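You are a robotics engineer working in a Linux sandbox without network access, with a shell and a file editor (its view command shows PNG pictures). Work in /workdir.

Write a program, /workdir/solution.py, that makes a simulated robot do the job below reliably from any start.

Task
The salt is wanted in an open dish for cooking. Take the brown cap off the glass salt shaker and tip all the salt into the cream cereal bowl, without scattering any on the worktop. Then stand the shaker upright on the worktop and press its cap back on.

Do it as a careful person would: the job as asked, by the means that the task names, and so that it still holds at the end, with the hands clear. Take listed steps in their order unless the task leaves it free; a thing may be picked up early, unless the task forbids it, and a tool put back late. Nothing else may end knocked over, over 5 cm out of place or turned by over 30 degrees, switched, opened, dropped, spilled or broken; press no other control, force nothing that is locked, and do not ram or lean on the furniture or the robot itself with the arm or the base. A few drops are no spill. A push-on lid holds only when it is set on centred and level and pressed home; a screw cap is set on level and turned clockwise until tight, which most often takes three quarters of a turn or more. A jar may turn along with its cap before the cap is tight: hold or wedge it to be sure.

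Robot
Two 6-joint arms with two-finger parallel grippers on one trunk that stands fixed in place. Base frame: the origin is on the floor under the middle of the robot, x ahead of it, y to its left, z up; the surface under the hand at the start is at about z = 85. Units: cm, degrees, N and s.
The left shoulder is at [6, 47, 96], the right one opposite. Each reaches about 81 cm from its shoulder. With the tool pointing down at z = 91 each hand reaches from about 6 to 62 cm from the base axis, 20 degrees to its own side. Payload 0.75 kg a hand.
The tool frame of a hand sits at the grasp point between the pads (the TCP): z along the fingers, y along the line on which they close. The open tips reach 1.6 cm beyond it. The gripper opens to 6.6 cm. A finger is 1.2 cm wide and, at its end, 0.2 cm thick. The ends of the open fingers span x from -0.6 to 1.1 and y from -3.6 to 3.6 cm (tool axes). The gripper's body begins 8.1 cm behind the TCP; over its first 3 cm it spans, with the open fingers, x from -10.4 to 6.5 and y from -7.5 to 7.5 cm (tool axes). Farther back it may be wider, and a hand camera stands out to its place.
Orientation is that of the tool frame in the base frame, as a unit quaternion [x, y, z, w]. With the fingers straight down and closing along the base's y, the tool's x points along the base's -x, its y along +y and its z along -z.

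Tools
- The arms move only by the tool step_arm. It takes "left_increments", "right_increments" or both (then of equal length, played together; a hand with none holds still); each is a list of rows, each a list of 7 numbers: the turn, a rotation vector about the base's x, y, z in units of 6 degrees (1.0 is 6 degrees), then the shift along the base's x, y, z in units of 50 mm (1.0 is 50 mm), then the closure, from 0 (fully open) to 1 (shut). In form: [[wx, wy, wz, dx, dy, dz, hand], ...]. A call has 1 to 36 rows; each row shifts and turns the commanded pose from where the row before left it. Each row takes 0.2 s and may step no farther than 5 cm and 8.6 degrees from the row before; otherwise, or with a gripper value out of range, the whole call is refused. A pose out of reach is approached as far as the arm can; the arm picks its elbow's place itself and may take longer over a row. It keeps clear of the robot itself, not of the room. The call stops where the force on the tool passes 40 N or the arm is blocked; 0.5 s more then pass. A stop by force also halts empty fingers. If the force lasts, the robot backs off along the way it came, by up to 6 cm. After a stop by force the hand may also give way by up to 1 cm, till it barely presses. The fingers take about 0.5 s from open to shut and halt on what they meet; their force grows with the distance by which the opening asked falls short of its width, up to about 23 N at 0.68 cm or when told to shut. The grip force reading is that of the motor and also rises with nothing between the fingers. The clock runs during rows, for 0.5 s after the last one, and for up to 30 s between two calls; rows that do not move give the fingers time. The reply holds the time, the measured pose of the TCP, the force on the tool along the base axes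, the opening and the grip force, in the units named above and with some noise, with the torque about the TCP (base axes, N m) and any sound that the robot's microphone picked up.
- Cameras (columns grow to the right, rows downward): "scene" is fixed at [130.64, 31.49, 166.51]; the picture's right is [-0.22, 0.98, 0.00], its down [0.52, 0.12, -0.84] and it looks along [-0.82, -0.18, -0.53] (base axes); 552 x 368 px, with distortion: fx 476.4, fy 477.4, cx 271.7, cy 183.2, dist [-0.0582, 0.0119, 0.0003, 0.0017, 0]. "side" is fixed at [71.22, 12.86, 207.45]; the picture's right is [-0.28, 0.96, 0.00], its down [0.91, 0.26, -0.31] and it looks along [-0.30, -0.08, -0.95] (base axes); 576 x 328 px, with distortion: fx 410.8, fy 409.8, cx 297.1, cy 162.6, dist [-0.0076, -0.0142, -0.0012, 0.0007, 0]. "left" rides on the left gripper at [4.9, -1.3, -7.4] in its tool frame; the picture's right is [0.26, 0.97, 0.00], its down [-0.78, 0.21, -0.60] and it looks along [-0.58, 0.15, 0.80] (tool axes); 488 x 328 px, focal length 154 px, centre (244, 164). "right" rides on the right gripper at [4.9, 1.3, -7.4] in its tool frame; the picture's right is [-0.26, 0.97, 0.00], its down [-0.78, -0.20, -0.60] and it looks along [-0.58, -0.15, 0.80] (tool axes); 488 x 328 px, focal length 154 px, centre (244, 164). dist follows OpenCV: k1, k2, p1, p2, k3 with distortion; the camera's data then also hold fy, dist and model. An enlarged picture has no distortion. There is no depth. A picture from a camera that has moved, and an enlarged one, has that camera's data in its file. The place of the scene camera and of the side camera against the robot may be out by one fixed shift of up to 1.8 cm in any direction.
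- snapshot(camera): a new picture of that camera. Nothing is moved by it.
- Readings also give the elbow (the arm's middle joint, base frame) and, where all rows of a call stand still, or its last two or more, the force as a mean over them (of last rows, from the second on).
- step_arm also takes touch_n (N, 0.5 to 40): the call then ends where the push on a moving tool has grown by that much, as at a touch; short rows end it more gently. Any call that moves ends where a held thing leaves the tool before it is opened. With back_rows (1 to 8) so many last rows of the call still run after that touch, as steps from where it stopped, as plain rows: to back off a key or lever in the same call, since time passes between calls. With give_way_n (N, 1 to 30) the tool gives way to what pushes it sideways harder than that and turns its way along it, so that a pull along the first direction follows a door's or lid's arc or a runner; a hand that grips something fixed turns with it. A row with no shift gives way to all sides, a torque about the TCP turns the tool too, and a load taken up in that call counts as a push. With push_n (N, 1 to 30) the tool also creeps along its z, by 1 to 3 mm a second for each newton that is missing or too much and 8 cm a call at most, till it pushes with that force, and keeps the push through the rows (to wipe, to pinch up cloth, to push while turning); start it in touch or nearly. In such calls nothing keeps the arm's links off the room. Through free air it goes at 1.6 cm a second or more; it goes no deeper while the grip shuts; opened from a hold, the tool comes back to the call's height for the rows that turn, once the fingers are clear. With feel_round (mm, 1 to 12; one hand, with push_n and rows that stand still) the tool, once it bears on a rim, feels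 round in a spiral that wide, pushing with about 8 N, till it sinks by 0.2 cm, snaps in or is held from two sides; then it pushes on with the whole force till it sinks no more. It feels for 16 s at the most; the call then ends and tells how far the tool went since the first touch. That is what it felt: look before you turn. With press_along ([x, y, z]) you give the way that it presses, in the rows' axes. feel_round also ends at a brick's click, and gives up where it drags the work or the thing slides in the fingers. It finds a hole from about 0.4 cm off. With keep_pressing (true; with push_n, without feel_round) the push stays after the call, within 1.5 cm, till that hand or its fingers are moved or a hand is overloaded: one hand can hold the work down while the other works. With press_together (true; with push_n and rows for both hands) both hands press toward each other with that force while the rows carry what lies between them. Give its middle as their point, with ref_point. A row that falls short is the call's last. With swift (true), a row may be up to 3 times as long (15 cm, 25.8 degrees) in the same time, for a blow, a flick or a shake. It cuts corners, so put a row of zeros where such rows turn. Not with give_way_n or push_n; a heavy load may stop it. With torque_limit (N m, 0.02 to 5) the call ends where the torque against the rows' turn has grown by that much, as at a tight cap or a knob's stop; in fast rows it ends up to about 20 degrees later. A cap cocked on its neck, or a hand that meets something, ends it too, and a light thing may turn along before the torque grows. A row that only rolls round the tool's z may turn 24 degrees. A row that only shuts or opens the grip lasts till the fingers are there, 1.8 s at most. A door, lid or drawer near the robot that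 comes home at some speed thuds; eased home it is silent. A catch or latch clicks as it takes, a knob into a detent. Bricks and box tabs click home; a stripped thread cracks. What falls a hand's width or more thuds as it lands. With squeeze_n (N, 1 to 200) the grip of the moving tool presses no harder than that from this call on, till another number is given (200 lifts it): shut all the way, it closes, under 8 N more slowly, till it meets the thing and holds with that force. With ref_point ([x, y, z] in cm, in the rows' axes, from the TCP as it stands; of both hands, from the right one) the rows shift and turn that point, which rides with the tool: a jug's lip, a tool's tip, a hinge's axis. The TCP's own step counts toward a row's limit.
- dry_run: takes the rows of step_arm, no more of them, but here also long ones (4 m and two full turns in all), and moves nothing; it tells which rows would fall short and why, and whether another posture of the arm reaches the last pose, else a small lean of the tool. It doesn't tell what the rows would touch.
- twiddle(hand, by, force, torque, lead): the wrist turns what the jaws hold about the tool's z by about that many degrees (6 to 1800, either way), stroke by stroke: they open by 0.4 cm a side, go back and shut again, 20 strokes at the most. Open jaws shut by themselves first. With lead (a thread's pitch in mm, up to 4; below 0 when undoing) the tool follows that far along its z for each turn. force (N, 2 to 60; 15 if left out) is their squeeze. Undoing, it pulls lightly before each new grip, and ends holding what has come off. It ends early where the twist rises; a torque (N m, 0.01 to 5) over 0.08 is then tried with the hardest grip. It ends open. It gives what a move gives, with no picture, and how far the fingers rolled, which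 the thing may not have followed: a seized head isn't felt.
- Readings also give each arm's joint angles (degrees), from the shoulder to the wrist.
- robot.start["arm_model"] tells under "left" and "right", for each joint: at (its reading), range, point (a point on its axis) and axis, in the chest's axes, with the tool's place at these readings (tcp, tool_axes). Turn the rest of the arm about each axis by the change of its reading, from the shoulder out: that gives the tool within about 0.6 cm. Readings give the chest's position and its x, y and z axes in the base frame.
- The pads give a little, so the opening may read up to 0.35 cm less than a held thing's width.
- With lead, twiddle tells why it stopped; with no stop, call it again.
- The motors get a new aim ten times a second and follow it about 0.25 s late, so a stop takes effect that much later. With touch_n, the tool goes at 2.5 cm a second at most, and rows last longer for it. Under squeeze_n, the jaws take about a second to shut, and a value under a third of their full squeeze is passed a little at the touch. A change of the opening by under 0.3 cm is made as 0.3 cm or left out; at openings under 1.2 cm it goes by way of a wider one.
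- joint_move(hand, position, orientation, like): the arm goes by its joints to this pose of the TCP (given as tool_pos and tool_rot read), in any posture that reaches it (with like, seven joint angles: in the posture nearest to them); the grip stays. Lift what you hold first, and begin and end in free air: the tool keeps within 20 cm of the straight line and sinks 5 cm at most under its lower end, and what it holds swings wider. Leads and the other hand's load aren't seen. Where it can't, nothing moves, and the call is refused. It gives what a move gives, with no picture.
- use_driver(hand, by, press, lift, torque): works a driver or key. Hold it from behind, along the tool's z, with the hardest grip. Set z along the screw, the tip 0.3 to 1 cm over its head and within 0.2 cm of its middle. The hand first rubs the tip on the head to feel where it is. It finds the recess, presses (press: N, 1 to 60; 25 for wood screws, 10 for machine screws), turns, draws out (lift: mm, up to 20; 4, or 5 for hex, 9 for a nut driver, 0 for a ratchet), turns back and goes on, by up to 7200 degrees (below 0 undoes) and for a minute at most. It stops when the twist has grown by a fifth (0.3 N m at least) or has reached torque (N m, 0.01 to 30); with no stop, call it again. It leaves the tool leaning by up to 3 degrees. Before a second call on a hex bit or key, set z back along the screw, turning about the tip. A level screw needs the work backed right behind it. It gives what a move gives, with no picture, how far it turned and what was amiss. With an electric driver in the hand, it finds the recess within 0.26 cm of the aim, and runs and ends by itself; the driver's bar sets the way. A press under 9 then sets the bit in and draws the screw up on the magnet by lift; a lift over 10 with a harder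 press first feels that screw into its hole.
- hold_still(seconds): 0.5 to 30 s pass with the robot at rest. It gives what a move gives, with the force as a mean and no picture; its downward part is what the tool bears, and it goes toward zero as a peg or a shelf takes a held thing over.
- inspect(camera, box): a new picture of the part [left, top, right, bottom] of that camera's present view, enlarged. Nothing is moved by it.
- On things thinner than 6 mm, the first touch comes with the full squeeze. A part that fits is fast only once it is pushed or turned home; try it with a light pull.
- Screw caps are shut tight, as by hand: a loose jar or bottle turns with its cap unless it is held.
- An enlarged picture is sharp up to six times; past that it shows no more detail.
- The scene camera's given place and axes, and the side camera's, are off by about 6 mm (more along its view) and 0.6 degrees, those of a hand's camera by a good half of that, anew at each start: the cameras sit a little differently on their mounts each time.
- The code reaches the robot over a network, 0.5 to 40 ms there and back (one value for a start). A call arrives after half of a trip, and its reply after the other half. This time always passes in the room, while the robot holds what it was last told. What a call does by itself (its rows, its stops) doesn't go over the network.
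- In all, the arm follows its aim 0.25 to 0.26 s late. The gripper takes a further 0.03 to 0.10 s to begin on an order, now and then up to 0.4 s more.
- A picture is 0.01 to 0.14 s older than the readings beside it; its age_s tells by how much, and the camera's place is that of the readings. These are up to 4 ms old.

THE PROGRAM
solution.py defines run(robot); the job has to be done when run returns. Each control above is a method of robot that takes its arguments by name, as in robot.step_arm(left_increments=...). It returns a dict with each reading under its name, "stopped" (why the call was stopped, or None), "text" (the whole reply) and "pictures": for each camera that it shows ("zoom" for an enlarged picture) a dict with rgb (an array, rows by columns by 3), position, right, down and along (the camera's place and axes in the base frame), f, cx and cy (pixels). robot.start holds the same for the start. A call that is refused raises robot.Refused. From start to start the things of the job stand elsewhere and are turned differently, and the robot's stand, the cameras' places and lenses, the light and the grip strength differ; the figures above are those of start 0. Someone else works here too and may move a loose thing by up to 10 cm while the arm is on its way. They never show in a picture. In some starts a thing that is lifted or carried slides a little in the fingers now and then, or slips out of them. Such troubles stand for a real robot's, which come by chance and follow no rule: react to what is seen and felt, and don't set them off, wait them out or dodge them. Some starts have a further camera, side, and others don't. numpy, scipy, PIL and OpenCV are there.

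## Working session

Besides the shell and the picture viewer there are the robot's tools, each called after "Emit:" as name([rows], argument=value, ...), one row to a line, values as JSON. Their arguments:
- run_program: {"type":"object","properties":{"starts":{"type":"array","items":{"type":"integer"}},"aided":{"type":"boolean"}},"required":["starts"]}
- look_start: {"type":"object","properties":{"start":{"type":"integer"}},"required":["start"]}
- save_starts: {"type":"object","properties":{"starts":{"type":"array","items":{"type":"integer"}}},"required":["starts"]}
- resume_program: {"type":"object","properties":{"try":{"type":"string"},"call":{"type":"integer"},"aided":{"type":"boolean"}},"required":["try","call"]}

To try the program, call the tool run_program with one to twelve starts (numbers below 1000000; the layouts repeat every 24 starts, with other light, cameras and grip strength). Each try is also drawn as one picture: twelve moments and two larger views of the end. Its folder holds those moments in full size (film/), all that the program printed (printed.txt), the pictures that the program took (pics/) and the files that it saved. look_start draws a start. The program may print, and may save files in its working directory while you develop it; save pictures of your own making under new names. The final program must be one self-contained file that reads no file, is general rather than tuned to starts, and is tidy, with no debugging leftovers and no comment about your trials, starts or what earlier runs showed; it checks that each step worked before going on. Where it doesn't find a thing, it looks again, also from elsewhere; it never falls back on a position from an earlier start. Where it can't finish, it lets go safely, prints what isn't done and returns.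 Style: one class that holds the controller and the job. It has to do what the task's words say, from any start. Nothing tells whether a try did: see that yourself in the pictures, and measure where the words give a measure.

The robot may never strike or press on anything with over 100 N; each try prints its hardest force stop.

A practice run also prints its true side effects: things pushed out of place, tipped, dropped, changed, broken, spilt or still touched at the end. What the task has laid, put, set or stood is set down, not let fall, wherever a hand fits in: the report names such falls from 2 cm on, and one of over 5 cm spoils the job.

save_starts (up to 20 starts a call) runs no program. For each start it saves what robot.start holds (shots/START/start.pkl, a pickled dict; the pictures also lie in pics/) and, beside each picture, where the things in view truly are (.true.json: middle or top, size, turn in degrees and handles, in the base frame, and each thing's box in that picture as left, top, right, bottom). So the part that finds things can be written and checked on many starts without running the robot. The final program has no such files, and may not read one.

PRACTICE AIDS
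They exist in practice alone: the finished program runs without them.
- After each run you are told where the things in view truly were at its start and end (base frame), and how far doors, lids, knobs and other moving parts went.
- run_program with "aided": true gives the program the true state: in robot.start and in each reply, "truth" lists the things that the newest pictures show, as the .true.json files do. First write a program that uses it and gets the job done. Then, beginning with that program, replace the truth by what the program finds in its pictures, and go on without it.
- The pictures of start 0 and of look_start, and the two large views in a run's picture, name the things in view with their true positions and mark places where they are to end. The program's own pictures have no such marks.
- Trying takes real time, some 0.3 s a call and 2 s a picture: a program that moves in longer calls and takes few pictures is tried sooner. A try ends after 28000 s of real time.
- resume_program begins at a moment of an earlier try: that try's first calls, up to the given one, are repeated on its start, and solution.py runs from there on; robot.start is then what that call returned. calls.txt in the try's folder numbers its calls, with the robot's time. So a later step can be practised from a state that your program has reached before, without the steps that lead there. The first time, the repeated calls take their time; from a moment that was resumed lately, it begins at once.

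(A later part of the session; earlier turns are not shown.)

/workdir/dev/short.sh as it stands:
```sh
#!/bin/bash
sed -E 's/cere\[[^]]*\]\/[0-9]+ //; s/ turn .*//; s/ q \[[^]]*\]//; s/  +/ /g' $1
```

```bash
cd /workdir && ls runs | head -80; dev/short.sh runs/013_start17/log.txt | cut -c1-200 | sed -n 1,110p
```

```text
003_start13
004_start2
005_start10
005_start11
005_start15
005_start17
005_start3
005_start4
006_start17
007_start17
008_start17
009_start17
010_start17
011_start17
012_start17
013_start0
013_start17
013_start5
014_start0
015_start0
016_start0
017_start1
017_start2
017_start3
017_start4
018_start4
019_start0
020_start0
021_start0
022_start0
023_start0
024_start0
 0.0 > hold_shaker
 0.0 > find_things
 0.0 #1 SCAN rim_shape 0.79 [ 51.7 -15.8] 0.36 [ 60.4 -47.3] 0.33 [ 74.1 -44.1] | salt[47.0, 10.3, 90.2]/0 lid[47.0, 10.3, 96.0]/0
 0.0 #1 SCAN capped_shape 0.67 [47.4 10.2] 0.28 [ 31.5 -38.7] 0.27 [ 30.9 -42.9] | salt[47.0, 10.3, 90.2]/0 lid[47.0, 10.3, 96.0]/0
 0.0 #2 FIT0 capped_shape [47.62 10.46 96.11] [0.1 0.1] d [0.22 0.26 0.11] q 0.64 | salt[47.0, 10.3, 90.2]/0 lid[47.0, 10.3, 96.0]/0
 0.0 #3 SCAN rim_shape 0.82 [ 53.1 -14.7] 0.37 [ 46.1 -43.8] 0.33 [53.8 -7. ] | salt[47.0, 10.3, 90.2]/0 lid[47.0, 10.3, 96.0]/0
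 0.0 > park left
 0.0 #4 step l n=15 [ 28.29 44.02 117.23] F [11. -2. 11.] w 6.59
 5.3 #5 step l n=1 [ 27.98 44.19 116.98] F [10. -0. 11.] w 6.59
 6.0 > park right
 6.0 #6 step r n=8 [ 25.18 -25.68 117.92] F [ 8. 10. 11.] w 6.59
 8.1 #7 step r n=1 [ 25.05 -26.09 117.99] F [ 7. 10. 12.] w 6.59
 8.8 > better_place
 8.8 > take_hold right 36.0 (7.1, 15.0, 6.6)
 8.8 > sight_shaker right 36.0
 8.8 #8 step r n=21 [ 40.68 4.9 103.72] F [ -6. -15. -1.] w 6.59
 13.6 #9 step r n=1 [ 41.22 5.95 103.98] F [ -9. -19. -6.] w 6.59
 14.4 #10 SCAN capped_shape 0.73 [47.5 9.2] 0.38 [51.1 11.3] 0.17 [43.9 7.4] | salt[47.0, 10.3, 90.2]/0 lid[47.0, 10.3, 96.0]/0
 14.4 #11 FIT1 capped_shape [48.26 9.54 95.34] [1.5 1.1] d [ 0.73 0.39 -0.66] q 0.68 | salt[47.0, 10.3, 90.2]/0 lid[47.0, 10.3, 96.0]/0
 14.4 #12 SCAN rim_shape 0.80 [ 51.7 -15.8] 0.35 [ 60.4 -47.3] 0.34 [ 74.4 -45.2] | salt[47.0, 10.3, 90.2]/0 lid[47.0, 10.3, 96.0]/0
 14.4 #12 SCAN capped_shape 0.64 [47.4 10.2] 0.27 [ 30.9 -42.9] 0.26 [25.2 -9. ] | salt[47.0, 10.3, 90.2]/0 lid[47.0, 10.3, 96.0]/0
 14.4 #13 FIT2 capped_shape [47.62 10.46 96.1 ] [0.1 0. ] d [0.22 0.26 0.1 ] q 0.63 | salt[47.0, 10.3, 90.2]/0 lid[47.0, 10.3, 96.0]/0
 14.4 = sight_shaker (array([48.26, 9.54, 95.34]), array([0.03, 0.02, 1. ]))
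 14.4 #14 step r n=5 [ 41.21 6. 103.99] F [ -6. -16. -4.] w 6.59
 17.3 #15 step r n=8 [43.67 6.68 95.08] F [1. 2. 6.] w 6.59
 19.6 #16 step r n=1 [43.72 6.27 94.43] F [3. 4. 4.] w 6.59
 20.3 #18 FIT3 capped_shape [49.57 9.4 96.77] [0.7 0.9] d [ 1.31 -0.14 1.43] q 0.62 | salt[47.0, 10.3, 90.2]/0 lid[47.0, 10.3, 96.0]/0
 20.3 #19 step r n=3 [46.95 7.23 93.2 ] F [-10. -14. 3.] w 6.59
 21.5 #20 step r n=1 [47.22 7.53 93.35] F [-10. -14. 5.] w 6.59
 22.2 #22 FIT4 capped_shape [49.31 9.48 96.81] [-0.7 0.1] d [-0.26 0.07 0.04] q 0.66 | salt[47.0, 10.3, 90.2]/0 lid[47.0, 10.3, 96.0]/0
 22.2 #23 step r n=2 [48.96 9.3 92.83] F [-11. -13. 5.] w 6.59
 23.3 #25 FIT5 capped_shape [49.14 9.42 96.7 ] [-0.6 -0.2] d [-0.17 -0.06 -0.11] q 0.67 | salt[47.0, 10.3, 90.2]/0 lid[47.0, 10.3, 96.0]/0
 23.3 #26 step r n=5 [49.03 9.4 92.8 ] F [ -8. -12. 4.] w 3.23
 25.1 > take_cap_off
 25.1 > take_hold left -104.0 (11.8, 25.0, 5.5)
 25.1 > sight_shaker left -104.0
 25.1 #27 step l n=29 [ 49.17 18.61 103.73] F [-18. 6. -3.] w 6.59
 31.4 #28 step l n=1 [ 49.59 18.07 104.11] F [-19. 8. -4.] w 6.59
 32.1 #29 SCAN capped_shape 0.39 [47.5 13.1] 0.26 [39.1 -1.6] 0.23 [40.3 14.3] | salt[47.0, 10.4, 90.2]/0 lid[47.0, 10.4, 96.1]/0
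 32.1 #30 FIT6 capped_shape [46.94 11.03 94.97] [-2.6 -3.6] d [-0.58 -2.03 -1.03] q 0.61 | salt[47.0, 10.4, 90.2]/0 lid[47.0, 10.4, 96.1]/0
 32.1 = sight_shaker (array([46.94, 11.03, 94.97]), array([-0.05, -0.06, 1. ]))
 32.1 #31 step l n=5 [ 49.66 18.01 104.14] F [-13. 5. -0.] w 5.5
 34.1 #32 step l n=4 [48.23 16.24 99.57] F [3. 1. 5.] w 5.5
 35.4 #33 step l n=1 [48.03 16.08 99.13] F [2. 1. 6.] w 5.5
 36.1 #35 FIT7 capped_shape [46.58 10.52 94.83] [-3.4 -4.9] d [-0.36 -0.51 -0.14] q 0.64 | salt[47.1, 10.4, 90.2]/0 lid[47.1, 10.4, 96.1]/0
 36.1 #36 step l n=3 [47.16 13.37 96.22] F [-4. 3. 4.] w 5.5
 37.3 #38 FIT8 capped_shape [46.52 10.53 95.05] [-3.4 -2.5] d [-0.06 0.01 0.22] q 0.63 | salt[47.1, 10.4, 90.2]/0 lid[47.1, 10.4, 96.1]/0
 37.3 #39 step l n=2 [47.06 11.36 96.1 ] F [1. 8. 8.] w 5.48
 38.3 #40 step l n=1 [47.06 11.16 96.18] F [-9. 13. 8.] w 5.46
 39.0 #41 step l n=1 [47.02 11.1 96.13] F [-2. 15. 10.] w 5.44
 39.8 #43 FIT9 capped_shape [46.8 10.52 95.06] [-3.4 -3.6] d [ 0.28 -0.01 0.01] q 0.70 | salt[47.2, 10.3, 90.2]/0 lid[47.2, 10.3, 96.0]/0
 39.8 #44 step l n=1 [47.05 11.06 96.1 ] F [-7. 19. 10.] w 5.44
 40.6 #45 step l n=1 [47.06 11.05 96.1 ] F [-5. 22. 12.] w 5.44
 41.3 #46 step l n=1 [47.11 11.01 96.13] F [-5. 24. 14.] w 5.46
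 42.0 #48 FIT10 capped_shape [46.86 10.53 95.03] [-3.4 -3.9] d [ 0.07 0. -0.03] q 0.72 | salt[47.2, 10.3, 90.2]/0 lid[47.2, 10.3, 96.0]/0
 42.0 #49 step l n=1 [47.11 11. 96.13] F [-1. 24. 16.] w 5.44
 42.8 #50 step l n=1 [47.19 10.95 96.15] F [-6. 28. 17.] w 5.46
 43.5 #51 step l n=1 [47.23 10.92 96.15] F [11. 24. 22.] w 5.44
 44.3 #53 FIT11 capped_shape [46.98 10.47 95.04] [-3.5 -3.9] d [ 0.11 -0.06 0.01] q 0.72 | salt[47.3, 10.2, 90.2]/0 lid[47.3, 10.2, 96.0]/0
 44.3 #54 step l n=5 [46.63 9.96 95.6 ] F [10. 14. 15.] w 3.51
 46.1 #55 step l n=11 [45.54 9.41 96.26] F [ 10. 10. -10.] w 3.51 heard: pop
 48.8 #57 FIT12 cap_shape [45.52 9.96 95.93] [-4.2 -7. ] d [-0.34 0. 0.23] q 0.60 | salt[46.9, 10.8, 90.7]/18 lid[45.7, 9.6, 96.9]/4
 48.8 #58 FIT13 open_shape [46.28 10.6 94.35] [-8.6 -6.5] d [-0.73 0.08 -0.09] q 0.41 | salt[46.9, 10.8, 90.7]/19 lid[45.7, 9.6, 96.9]/4
 48.8 #59 step l n=6 [46.35 17.3 97.61] F [18. -6. -4.] w 3.51
 50.7 #60 step l n=2 [47.47 19.14 97.3 ] F [-4. 1. -2.] w 3.51
 51.6 #61 step l n=1 [47.86 19.19 96.81] F [-17. 5. 0.] w 3.51
 52.3 > pour
 52.3 #62 SCAN rim_shape 0.81 [ 51.7 -15.8] 0.35 [ 60.4 -47.3] 0.34 [ 74.1 -44.1] | salt[47.0, 10.9, 90.7]/23 lid[48.1, 19.5, 97.2]/4
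 52.3 #63 step r n=7 [49.2 9.68 99.06] F [-1. -2. -0.] w 0.0 stopped in row 7 (right hand): the held thing left the tool; the commanded pose is now the measured one
 55.2 ! pour RuntimeError('stopped in row 7 (right hand): the held thing left the tool; the commanded pose is now the measured one')
 55.2 Traceback (most recent call last):
 File "solution.py", line 816, in run
 try: job.run()
 ~~~~~~~^^
 File "solution.py", line 760, in run
 self.pour()
 ~~~~~~~~~^^
 File "solution.py", line 805, in g
 r = f(self, *a, **k)
 File "solution.py", line 699, in pour
 self.go(hand, place + 9.5 * UP, axes, 1.5, 0.8)
 ~~~~~~~^^^^^^^^^^^^^^^^^^^^^^^^^^^^^^^^^^^^^^^^
 File "solution.py", line 373, in go
 self.follow(hand, [self.pose(hand), (place, axes)], pace)
 ~~~~~~~~~~~^^^^^^^^^^^^^^^^^^^^^^^^^^^^^^^^^^^^^^^^^^^^^^
 File "solution.py", line 364, in follow
 self.note(self.robot.step_arm(**{hand + '_increments': rows[first:first + 36]}))
 ~~~~~~~~~^^^^^^^^^^^^^^^^^^^^^^^^^^^^^^^^^^^^^^^^^^^^^^^^^^^^^^^^^^^^^^^^^^^^^^^
 File "solution.py", line 351, in note
 raise RuntimeError(reply['stopped'])
RuntimeError: stopped in row 7 (right hand): the held thing left the tool; the commanded pose is now the measured one
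```

```bash
cd /workdir && ls runs/013_start17 runs/013_start17/film runs/013_start17/pics | head -100; cat runs/013_start17/printed.txt | head -30
```

```text
runs/013_start17:
calls.txt
film
film.png
fits.pkl
log.txt
pics
printed.txt
solution.py

runs/013_start17/film:
00_0s.png
01_1s.png
02_8s.png
03_14s.png
04_20s.png
05_25s.png
06_31s.png
07_37s.png
08_43s.png
09_49s.png
10_55s.png
11_55s.png

runs/013_start17/pics:
000_left.json
000_left.png
000_right.json
000_right.png
000_scene.json
000_scene.png
000_side.json
000_side.png
001_side.json
001_side.png
002_zoom.json
002_zoom.png
003_scene.json
003_scene.png
012_right.json
012_right.png
013_zoom.json
013_zoom.png
014_side.json
014_side.png
015_zoom.json
015_zoom.png
020_right.json
020_right.png
021_zoom.json
021_zoom.png
024_right.json
024_right.png
025_zoom.json
025_zoom.png
027_right.json
027_right.png
028_zoom.json
028_zoom.png
034_left.json
034_left.png
035_zoom.json
035_zoom.png
039_left.json
039_left.png
040_zoom.json
040_zoom.png
043_left.json
043_left.png
044_zoom.json
044_zoom.png
048_left.json
048_left.png
049_zoom.json
049_zoom.png
053_left.json
053_left.png
054_zoom.json
054_zoom.png
059_left.json
059_left.png
060_zoom.json
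060_zoom.png
064_left.json
064_left.png
065_zoom.json
065_zoom.png
066_zoom.json
066_zoom.png
070_side.json
070_side.png
EXC RuntimeError: stopped in row 7 (right hand): the held thing left the tool; the commanded pose is now the measured one
```

```bash
cd /workdir && python3 -c "
from PIL import Image
a=[Image.open('runs/013_start17/pics/%s.png'%n).convert('RGB') for n in ('048_left','053_left','059_left','064_left')]
w,h=a[0].size
im=Image.new('RGB',(2*w*3//2,2*h*3//2))
for i,x in enumerate(a): im.paste(x.resize((w*3//2,h*3//2),Image.LANCZOS),((i%2)*w*3//2,(i//2)*h*3//2))
im.save('dev/t.png')"
```

```text
(no output)
```

View /workdir/dev/t.png

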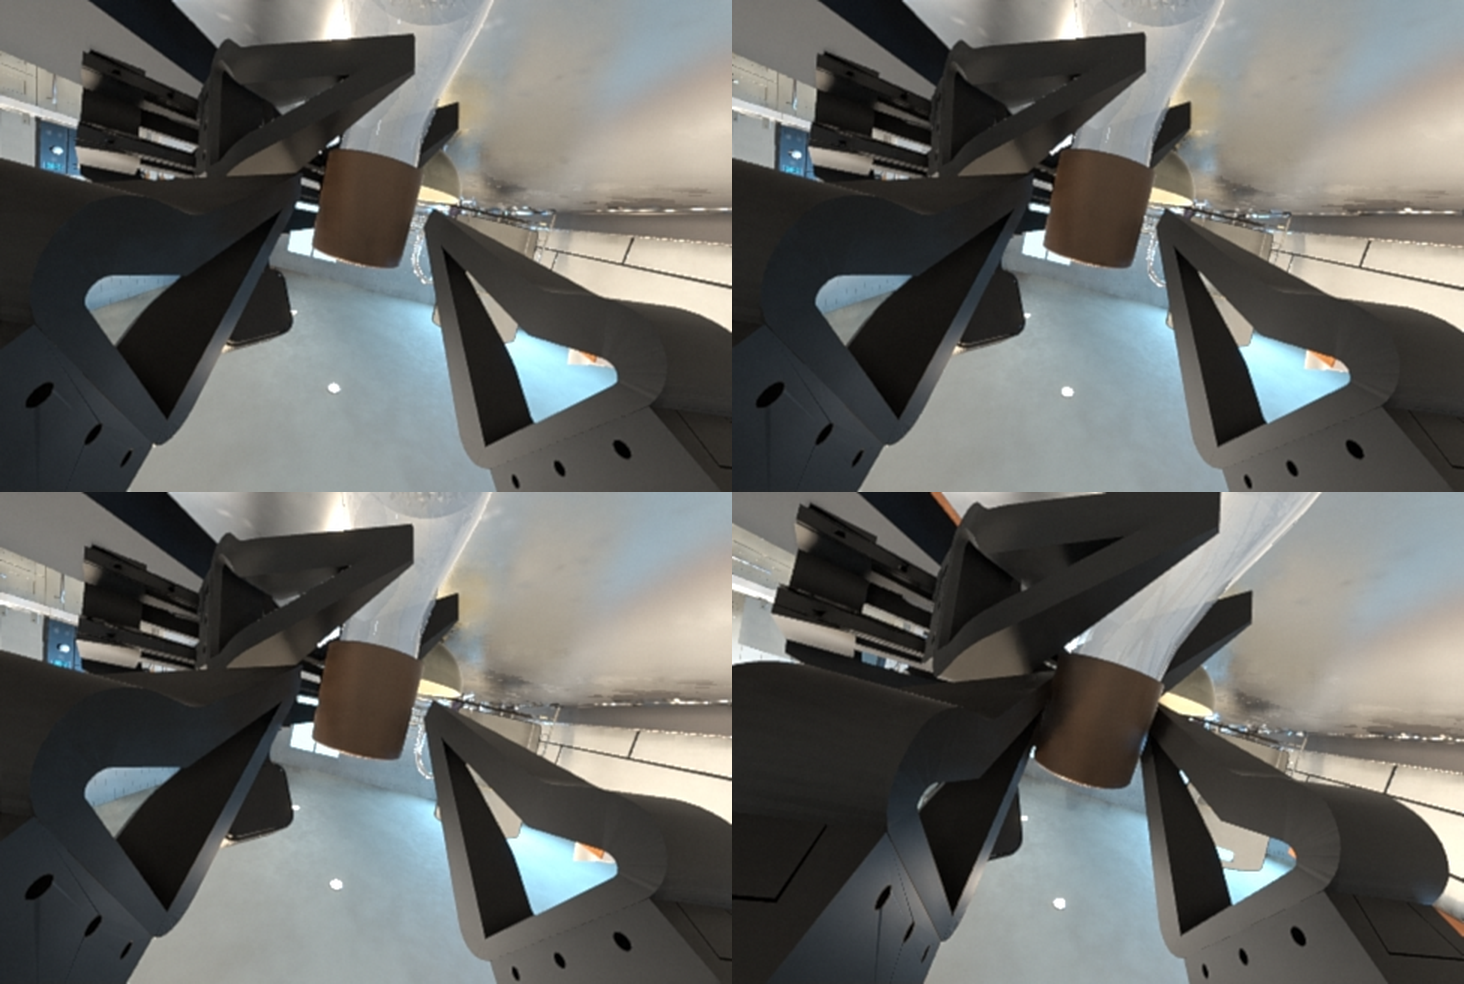

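View /workdir/runs/013_start17/film/08_43s.png

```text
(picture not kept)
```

```bash
cd /workdir && python3 -c "
import numpy as np
pos=np.array([4.9,-1.3,-7.4]);r=np.array([.26,.97,0]);d=np.array([-.78,.21,-.6]);a=np.array([-.58,.15,.8])
def bp(u,v,y):
    u/=1.5;v/=1.5
    ray=a+r*(u-244)/154+d*(v-164)/154
    return (pos+ray*(y-pos[1])/ray[1]).round(2)
for u,v in [(436,210),(425,232),(450,350),(470,450),(520,262),(600,298),(655,340)]: print('R',u,v,bp(u,v,2.74))
for u,v in [(298,173),(302,200),(230,330),(165,440),(200,175),(100,175)]: print('L',u,v,bp(u,v,-2.74))
"; python3 -c "
from PIL import Image
Image.open('/workdir/runs/013_start17/pics/054_zoom.png').resize((976,656)).save('/workdir/dev/t.png')"
```

```text
R 436 210 [1.17 2.74 1.38]
R 425 232 [0.01 2.74 1.38]
R 450 350 [-0.76  2.74 -3.82]
R 470 450 [-1.13  2.74 -5.99]
R 520 262 [ 2.61  2.74 -3.62]
R 600 298 [ 3.21  2.74 -5.12]
R 655 340 [ 3.3   2.74 -5.85]
L 298 173 [ 1.98 -2.74 -0.34]
L 302 200 [ 0.45 -2.74  0.85]
L 230 330 [ 0.65 -2.74 -4.97]
L 165 440 [ 0.84 -2.74 -6.58]
L 200 175 [ 3.66 -2.74 -5.08]
L 100 175 [ 4.01 -2.74 -6.03]
```

View /workdir/dev/t.png

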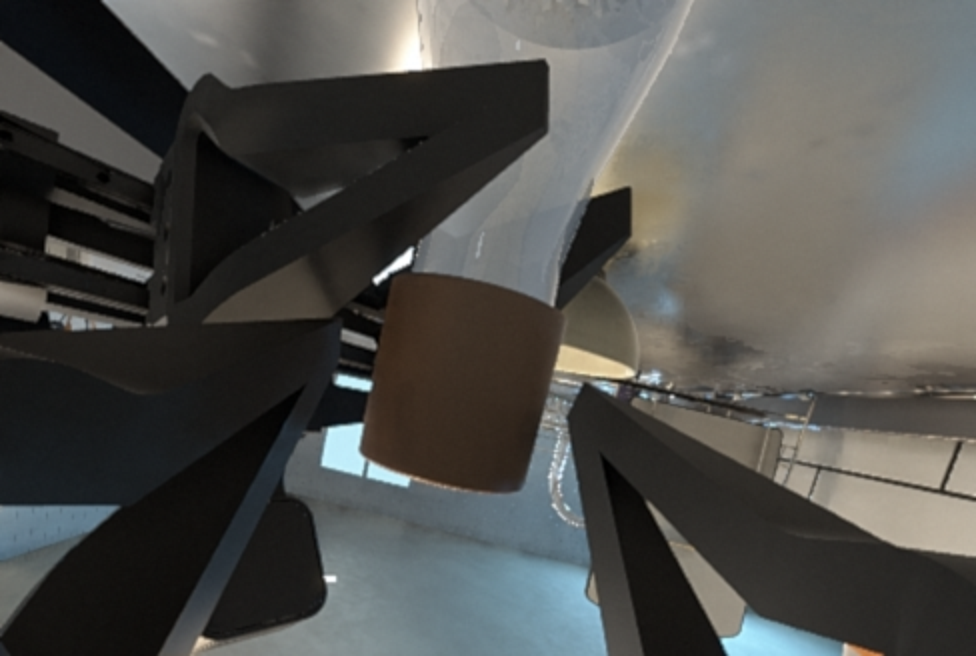

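```bash
cd /workdir && dev/short.sh runs/017_start4/log.txt | cut -c1-190 | sed -n 28,62p; echo; dev/short.sh runs/018_start4/log.txt | cut -c1-190 | head -40; cat dev/t8.py
```

```text
 13.3 #14 step l n=5 [ 47.88 10.63 104.02] F [-10. 13. -4.] w 6.61
 16.1 #15 step l n=9 [51.63 10.36 95.69] F [ 3. -4. 6.] w 6.61
 18.5 #16 step l n=1 [51.5 10.54 95.18] F [ 3. -3. 4.] w 6.61
 19.2 #18 FIT3 capped_shape [56.91 10.05 95.96] [-0. 2.4] d [-0.01 0.2 -0.11] q 0.65 | salt[57.2, 10.0, 90.2]/0 lid[57.2, 10.0, 96.0]/0
 19.2 #19 step l n=3 [53.58 10.6 91.92] F [-12. 13. 4.] w 6.61
 20.4 #20 step l n=1 [53.94 10.29 92.42] F [-10. 10. 3.] w 6.61
 21.2 #22 FIT4 capped_shape [56.81 10.13 96. ] [-0.2 2.5] d [-0.1 0.07 0.04] q 0.64 | salt[57.2, 10.0, 90.2]/0 lid[57.2, 10.0, 96.0]/0
 21.2 #23 step l n=2 [56.58 9.88 92.23] F [-12. 13. 4.] w 6.61
 22.2 #24 step l n=1 [56.62 9.84 92.23] F [-1. 1. 4.] w 6.61
 23.0 #25 step l n=1 [56.63 9.93 92.24] F [ 4. -3. 4.] w 6.61
 23.7 #27 FIT5 capped_shape [56.75 10.14 96. ] [-0.3 2.3] d [-0.05 0.02 -0. ] q 0.67 | salt[57.2, 10.0, 90.2]/0 lid[57.2, 10.0, 96.0]/0
 23.7 #28 step l n=1 [56.52 10.05 91.9 ] F [ 6. -5. 2.] w 6.61
 24.6 #29 step l n=1 [56.54 10.12 92.03] F [ 6. -6. 2.] w 6.61
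 25.3 #31 FIT6 capped_shape [56.75 10.15 95.98] [-0.3 2.3] d [-0. 0. -0.01] q 0.65 | salt[57.2, 10.0, 90.2]/0 lid[57.2, 10.0, 96.0]/0
 25.3 #32 step l n=5 [56.52 10.12 92.01] F [ 2. -2. 2.] w 3.78
 27.2 #33 step l n=3 [56.27 10.37 92.51] F [ -0. -0. -11.] w 3.78
 28.3 #34 step l n=3 [56.46 10.1 95.44] F [ -2. 2. -11.] w 3.78
 29.4 #36 FIT7 capped_shape [56.73 10.31 99.41] [0.1 2.2] d [ 0.01 0.21 -0. ] q 0.66 | salt[57.2, 10.1, 93.6]/0 lid[57.2, 10.1, 99.4]/0
 29.4 > set_down left [45.78 9.65 96.06] [-0. 0.04 1. ] -6.473992435509771
 29.4 #37 step l n=6 [45.78 9.37 97.31] F [ 9. -15. -1.] w 3.5
 31.3 #38 step l n=1 [45.59 9.55 97.3 ] F [ 8. -11. 4.] w 3.5
 32.0 #39 step l n=1 [45.56 9.51 97.27] F [ 3. -3. 15.] w 3.5
 32.7 #40 step l n=3 [45.23 9.66 91.96] F [ 0. -1. -1.] w 0.0 stopped in row 3 (left hand): the held thing left the tool; the commanded pose is now the measured one
 34.4 ! set_down RuntimeError('stopped in row 3 (left hand): the held thing left the tool; the commanded pose is now the measured one')
 34.4 ! move_shaker RuntimeError('stopped in row 3 (left hand): the held thing left the tool; the commanded pose is now the measured one')
 34.4 ! hold_shaker RuntimeError('stopped in row 3 (left hand): the held thing left the tool; the commanded pose is now the measured one')
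 34.4 Traceback (most recent call last):
 File "solution.py", line 817, in run
 try: job.run()
 ~~~~~~~^^
 File "solution.py", line 758, in run
 self.hold_shaker()
 ~~~~~~~~~~~~~~~~^^
 File "solution.py", line 806, in g
 r = f(self, *a, **k)

 31.3 time_s: 31.3
left_tool_pos: [45.79, 9.37, 97.34]
left_tool_rot: [0.033, 0.78, -0.053, 0.622]
left_ft_force: [10.4, -16.0, -0.3]
left_ft_torque: [0.08, 0.3, -0.34]
left_gripper_width: 3.5
left_finger_force: 31.0
left_joint angles: [59.8, 24.1, 0.0, 105.9, -105.4, 53.4, 133.2]
left_elbow: [14.89, 31.7, 121.02]
right_tool_pos: [24.87, -26.23, 118.02]
right_tool_rot: [-0.002, 1.0, 0.003, 0.003]
right_ft_force: [4.5, 4.2, 3.2]
right_ft_torque: [-0.06, 0.13, 0.02]
right_gripper_width: 6.61
right_finger_force: 0.1
right_joint angles: [47.7, -10.9, 0.0, 78.6, 0.1, 111.9, 47.4]
right_elbow: [6.09, -46.88, 126.6]
left joints allow a
chest position: [-0.0, 0.0, 96.02]
chest axes: [[1.0, 0.0, 0.0], [0.0, 1.0, 0.0], [0.0, 0.0, 1.0]]
 31.3 TRUE salt[47.7, 9.2, 90.2]/0 lid[47.7, 9.2, 96.1]/0
 31.3 TRUE salt[47.7, 9.2, 90.2]/0 lid[47.7, 9.2, 96.1]/0
import sys,pickle,time; sys.path.insert(0,'dev')
from main import *
np.set_printoptions(precision=1,suppress=True,linewidth=200,legacy='1.25')
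class R: pass
for s,T in enumerate(pickle.load(open('dev/lay.pkl','rb'))[:24]):
    r=R(); r.start=pickle.load(open(f'shots/{s}/start.pkl','rb')); j=SaltJob(r); t=time.time()
    j.shaker=on_top(T['salt shaker']['centre'],11); j.bowl=on_top(T['cereal bowl']['centre'],6.8)
    (x, y, _), (bowl_x, bowl_y, _) = j.shaker, j.bowl
    j.free_area = (min(x, bowl_x, 42), bowl_y + 4), (max(x, bowl_x, 56), max(y, bowl_y + 22) + 1)
    g=j.better_place(); line=f'{s} {j.shaker[:2]} {j.bowl[:2]} here {np.ravel(j.two_hand_room(j.shaker[None]))}'
    if g is not None:
        hand,yaw,end_yaw=j.carry_plan(g); along = np.linspace(0, 1, 12)
        path, yaws = j.shaker + np.outer(along, g - j.shaker), yaw + along * (end_yaw - yaw)
        gap = min(hand_clearance(on_top(path, NECK_GRIP[0] + 2), attitude(yaws, NECK_GRIP[1]), j.bowl).min(),bowl_clearance(on_top(path, 3), 2.8, j.bowl))
        line+=f' -> {g[:2]} {np.ravel(j.two_hand_room(g[None]))} {hand} {yaw:.0f} {end_yaw:.0f} gap {gap:.1f}'
    j.held['right']=(np.array([-3.2,0,-.55]),UP@attitude(0,15)); y=j.pour_yaw(j.bowl); P=j.pour_poses(j.bowl,y,POUR_ENTRY+POUR+POUR_EXIT)
    print(line,'pour',y,'%.1f'%min(j.slack('right',*p,-1) for p in P),'%.2fs'%(time.time()-t))
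print(np.array([hand_clearance(*p,j.bowl) for p in P]),[j.posture('right',*p) for p in P])
print(j.posture('left',*j.pose('left')),r.start['left_joint angles'],j.pose_in('left',j.posture('left',*j.pose('left'))),j.pose('left'),type(r.start['pictures']['scene']['position']))
```

```bash
cd /workdir && dev/short.sh runs/017_start2/log.txt | cut -c1-190 | sed -n '/take_cap_off/,$p' | head -130
```

```text
 68.6 > take_cap_off
 68.6 > take_hold left -119.0 (11.8, 25.0, 5.5)
 68.6 > sight_shaker left -119.0
 68.6 #69 step l n=31 [ 48.73 20.82 103.93] F [-23. 6. -3.] w 5.52
 75.3 #70 step l n=1 [ 49.19 20.43 103.94] F [-22. 7. -4.] w 5.52
 76.2 #71 SCAN capped_shape 0.42 [44.6 17.6] 0.18 [42.2 5.9] 0.14 [43.1 21.5] | salt[43.8, 14.8, 90.2]/0 lid[43.8, 14.8, 96.1]/0
 76.2 #72 FIT14 capped_shape [42.93 15.58 93.45] [-0.8 -4.3] d [-1.68 -2.04 -2.55] q 0.71 | salt[43.8, 14.8, 90.2]/0 lid[43.8, 14.8, 96.1]/0
 76.2 = sight_shaker (array([42.93, 15.58, 93.45]), array([-0.01, -0.07, 1. ]))
 76.2 #73 step l n=5 [ 49.22 20.4 103.9 ] F [-19. 6. -4.] w 5.52
 78.0 #74 step l n=5 [45.67 19.97 96.18] F [21. -5. -4.] w 5.52
 79.5 #75 step l n=1 [45.58 20.04 97.51] F [20. -5. -3.] w 5.52
 80.2 #77 FIT15 capped_shape [41.95 14.69 93.69] [-2.2 -4.9] d [-0.99 -0.89 0.25] q 0.72 | salt[43.9, 14.8, 90.2]/0 lid[43.9, 14.8, 96.1]/0
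 80.2 #78 step l n=3 [43.29 17.36 95.39] F [20. -5. -4.] w 5.52
 81.5 #79 step l n=1 [43.24 17.26 95.39] F [ 8. -2. -4.] w 5.52
 82.2 #80 step l n=1 [43.24 17.21 95.39] F [-0. 1. -3.] w 5.52
 82.9 #82 FIT16 capped_shape [42. 14.32 94.02] [-2.6 -4.2] d [ 0.05 -0.37 0.32] q 0.71 | salt[43.9, 14.8, 90.2]/0 lid[43.9, 14.8, 96.1]/0
 82.9 #83 step l n=2 [42.42 14.46 95. ] F [16. -6. -3.] w 5.52
 84.2 #84 step l n=1 [42.32 14.5 94.88] F [15. -6. -2.] w 5.52
 84.9 #85 step l n=1 [42.22 14.57 94.83] F [20. -6. -2.] w 5.49
 85.6 #87 FIT17 capped_shape [42.13 14.22 94.27] [-2.8 -4.4] d [ 0.13 -0.1 0.25] q 0.71 | salt[43.8, 14.9, 90.2]/0 lid[43.8, 14.9, 96.0]/0
 85.6 #88 step l n=1 [42.13 14.63 94.83] F [ 1. 1. -5.] w 5.49
 86.5 #89 step l n=1 [42.14 14.57 94.89] F [-0. 4. -6.] w 5.52
 87.2 #90 step l n=1 [42.07 14.35 94.99] F [-2. 4. -5.] w 5.52
 87.9 #92 FIT18 capped_shape [42.15 14.33 94.27] [-3.1 -5. ] d [ 0.02 0.11 -0. ] q 0.69 | salt[43.7, 14.9, 90.2]/0 lid[43.7, 14.9, 96.0]/0
 87.9 #93 step l n=1 [42.09 14.14 95.14] F [16. -6. -4.] w 5.52
 88.8 #94 step l n=1 [42.32 14.37 95.13] F [ 9. -5. -5.] w 5.52
 89.5 #95 step l n=1 [42.37 14.55 95.09] F [18. -8. -5.] w 5.52
 90.2 #97 FIT19 capped_shape [42.15 14.36 94.24] [-3. -5.1] d [-0. 0.03 -0.03] q 0.72 | salt[43.7, 14.9, 90.2]/0 lid[43.7, 14.9, 96.0]/0
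 90.2 #98 step l n=5 [42.32 14.59 95.09] F [14. -6. -1.] w 3.48
 92.1 #99 step l n=11 [ 42.17 14.27 100.12] F [ 1. -1. -9.] w 3.48 heard: pop
 94.8 #101 FIT20 cap_shape [42.01 14.1 99.26] [-2.8 -6.4] d [ 0.02 0.06 -0.01] q 0.64 | salt[43.6, 15.0, 90.2]/0 lid[43.3, 14.6, 101.3]/1
 94.8 #102 FIT21 open_shape [42.55 14.77 93.44] [-2.7 -4.8] d [ 0.37 0.35 -0.2 ] q 0.82 | salt[43.6, 15.0, 90.2]/0 lid[43.3, 14.6, 101.3]/1
 94.8 #103 step l n=5 [ 46.7 22.81 102.02] F [-20. 2. -2.] w 3.48
 96.6 #104 step l n=1 [ 47.01 22.99 100.26] F [-18. 3. -1.] w 3.48
 97.3 > pour
 97.3 #105 SCAN rim_shape 0.70 [ 40.8 -16.5] 0.42 [41.2 11.2] 0.38 [37.7 13.6] | salt[43.7, 15.0, 90.2]/0 lid[48.0, 23.5, 101.3]/1
 97.3 #106 step r n=7 [43.49 15.09 97.49] F [-0. -1. -9.] w 3.51
 99.6 #107 step r n=3 [ 43.42 15.22 101.65] F [-0. 1. -9.] w 3.51
 100.7 #109 FIT22 open_shape [ 43.39 15.25 104.81] [-0.9 -0.2] d [-0.13 0.05 -0.04] q 0.75 | salt[43.9, 15.0, 99.4]/2 lid[48.1, 23.5, 101.3]/1
 100.7 > pour_yaw [ 40.26 -16.38 92.04]
 100.7 = pour_yaw 0.0
 100.7 #110 step r n=28 [ 36.69 -21.03 104.93] F [ 4. 16. -4.] w 3.48
 107.0 #111 step r n=3 [ 36.71 -21.51 101.85] F [2. 2. 6.] w 3.48
 108.2 #112 step r n=1 [ 36.57 -21.29 100.63] F [ 0. -3. 4.] w 3.48
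 108.9 #113 FIT23 rim_shape [ 40.13 -16.22 91.17] [0.9 2.8] d [-0.12 0.16 -0.87] q 0.60 | salt[37.2, -23.4, 99.9]/61 lid[48.1, 23.5, 101.2]/1
 108.9 #114 FIT24 open_shape [ 36.11 -18.56 102.05] [-7.5 50.1] d [-0.05 -0.06 -0. ] q 0.75 | salt[37.2, -23.4, 99.8]/61 lid[48.1, 23.5, 101.2]/1
 108.9 #115 step r n=6 [ 40.62 -21.95 97.85] F [ -9. -10. 1.] w 3.48
 110.8 #116 step r n=1 [ 40.91 -21.62 98.2 ] F [ -8. -11. -0.] w 3.48
 111.6 #117 step r n=30 [ 41.51 -16.17 103.63] F [ -5. -14. -0.] w 3.45
 118.2 #118 hold r n=0 [ 41.51 -16.08 103.71] F [ -5. -12. 1.] w 3.45
 121.2 #120 step r n=27 [ 40.17 -16.31 101.85] F [ -6. -14. -1.] w 3.45
 127.2 > stand_shaker
 127.2 #122 FIT25 open_shape [ 40.17 -16.22 104.93] [1.3 0.6] d [-0.05 0.01 -0.03] q 0.76 | salt[40.5, -16.5, 99.9]/1 lid[48.2, 23.6, 101.1]/1
 127.2 > set_down right [43.38 14.84 95.4 ] [-0.02 0.02 1. ] 42.0
 127.2 #123 step r n=16 [ 43.19 15.17 101.03] F [-11. -21. 2.] w 3.45
 131.1 #124 step r n=1 [ 43.34 15.19 101.04] F [ -8. -18. -1.] w 3.45
 131.8 #125 step r n=1 [ 43.52 15.15 101.25] F [-1. 0. -3.] w 3.45
 132.6 #126 step r n=5 [43.39 14.74 96.07] F [2. 4. 5.] w 3.45
 134.1 #127 step r n=2 [43.51 14.59 93.36] F [ -5. -10. 4.] w 3.45
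 135.0 #128 step r n=1 [43.52 14.54 93.15] F [-11. -19. 4.] w 3.45
 135.8 > lower right [ 0.02 -0.02 -1. ] 5
 135.8 #129 step r n=3 [43.58 14.66 93.02] F [ -8. -15. 6.] w 3.45
 136.9 #130 step r n=3 [43.55 14.76 92.37] F [ -8. -15. 5.] w 3.45
 138.0 #131 step r n=3 [43.56 14.82 92.33] F [-4. -9. 7.] w 3.45
 139.1 #132 step r n=3 [43.61 14.84 92.3 ] F [ -7. -14. 10.] w 3.45
 140.2 = lower True
 140.2 #133 step r n=1 [43.63 14.83 92.31] F [-2. -5. 2.] w 3.45
 141.0 #134 step r n=5 [43.64 14.8 92.28] F [-2. -6. 1.] w 4.83
 143.1 > press_cap_on
 143.1 #136 FIT26 cap_shape [47.03 22.9 99.09] [-3. -5.1] d [ 0.01 -0.03 -0.01] q 0.67 | salt[44.1, 14.6, 90.2]/0 lid[48.2, 23.6, 100.9]/1
 143.1 #137 step l n=7 [42.25 14.4 97.9 ] F [21. -6. -4.] w 3.48
 145.1 #138 step l n=1 [42.09 14.2 99.23] F [14. -4. -3.] w 3.48
 145.9 #140 FIT27 cap_shape [41.92 14.05 98.43] [-1.7 -4.8] d [-0.01 0.05 0.07] q 0.67 | salt[44.1, 14.6, 90.2]/0 lid[43.3, 14.6, 100.3]/1
 145.9 #141 FIT28 open_shape [42.9 14.22 93.5 ] [-2.4 -4.6] d [ 0.72 -0.19 -0.15] q 0.81 | salt[44.1, 14.6, 90.2]/0 lid[43.3, 14.6, 100.3]/1
 145.9 #142 step l n=2 [42.38 14.12 99.23] F [-14. 6. -0.] w 3.48
 147.1 #143 step l n=2 [42.94 13.94 97.83] F [-17. 6. -1.] w 3.48
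 148.0 #144 step l n=1 [42.97 14.01 97.7 ] F [-13. 4. 1.] w 3.48
 148.7 #146 FIT29 cap_shape [42.82 13.83 96.88] [-2.7 -4. ] d [ 0. -0.03 -0.01] q 0.68 | salt[44.1, 14.6, 90.2]/0 lid[44.2, 14.4, 98.7]/1
 148.7 #147 FIT30 open_shape [42.8 14.19 93.52] [-2.4 -4.5] d [-0.1 -0.03 0.03] q 0.82 | salt[44.1, 14.6, 90.2]/0 lid[44.2, 14.4, 98.7]/1
 148.7 #148 step l n=1 [42.95 14.25 97.29] F [-5. 3. 4.] w 3.48
 149.7 #149 step l n=1 [42.9 14.19 97.08] F [4. 0. 6.] w 3.48
 150.4 #150 step l n=1 [42.78 14.15 96.87] F [4. 0. 5.] w 3.48
 151.2 #152 FIT31 open_shape [42.75 14.17 93.57] [-2.4 -4.3] d [-0.04 -0.02 0.05] q 0.83 | salt[44.1, 14.6, 90.2]/0 lid[44.0, 14.5, 97.9]/1
 151.2 #153 step l n=2 [42.73 14.15 96.42] F [ 3. -1. 6.] w 3.48
 152.3 #154 step l n=2 [42.71 14.19 95.84] F [ 3. -1. 6.] w 3.48
 153.2 #155 step l n=2 [42.73 14.21 95.23] F [ 3. -1. 6.] w 3.48
 154.1 #156 step l n=2 [42.79 14.12 95.2 ] F [ 2. -0. 9.] w 3.48
 155.0 #157 step l n=2 [42.85 14.06 95.16] F [ 3. -1. 14.] w 3.48
 155.9 #158 step l n=2 [42.93 14.03 95.06] F [ 2. -0. 18.] w 3.48 heard: snap
 156.9 #159 step l n=2 [42.93 14.02 95.05] F [1. 1. 9.] w 3.48
 157.8 > leave
 157.8 > withdraw left
 157.8 #160 step l n=5 [42.83 14.31 94.44] F [-4. 2. 5.] w 5.49
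 159.5 #161 step l n=9 [ 47.39 22.1 103.09] F [-1. 0. -8.] w 5.49
 161.8 > withdraw right
 161.8 #162 step r n=5 [43.65 14.91 92.52] F [ 4. 7. -2.] w 5.55
 163.3 #163 step r n=9 [ 37.21 9.58 104.46] F [ 8. 19. -3.] w 5.55
 165.7 > park left
 165.7 #164 step l n=33 [ 28.39 43.91 118.88] F [10. -2. 9.] w 5.49
 172.8 #165 step l n=1 [ 27.72 44.09 117.05] F [10. -4. 11.] w 5.49
 173.7 > park right
 173.7 #166 step r n=26 [ 25.25 -25.74 119.73] F [ -2. -0. -10.] w 5.55
 179.4 #167 step r n=1 [ 24.9 -26.16 118.54] F [ 9. 12. 14.] w 5.55
```

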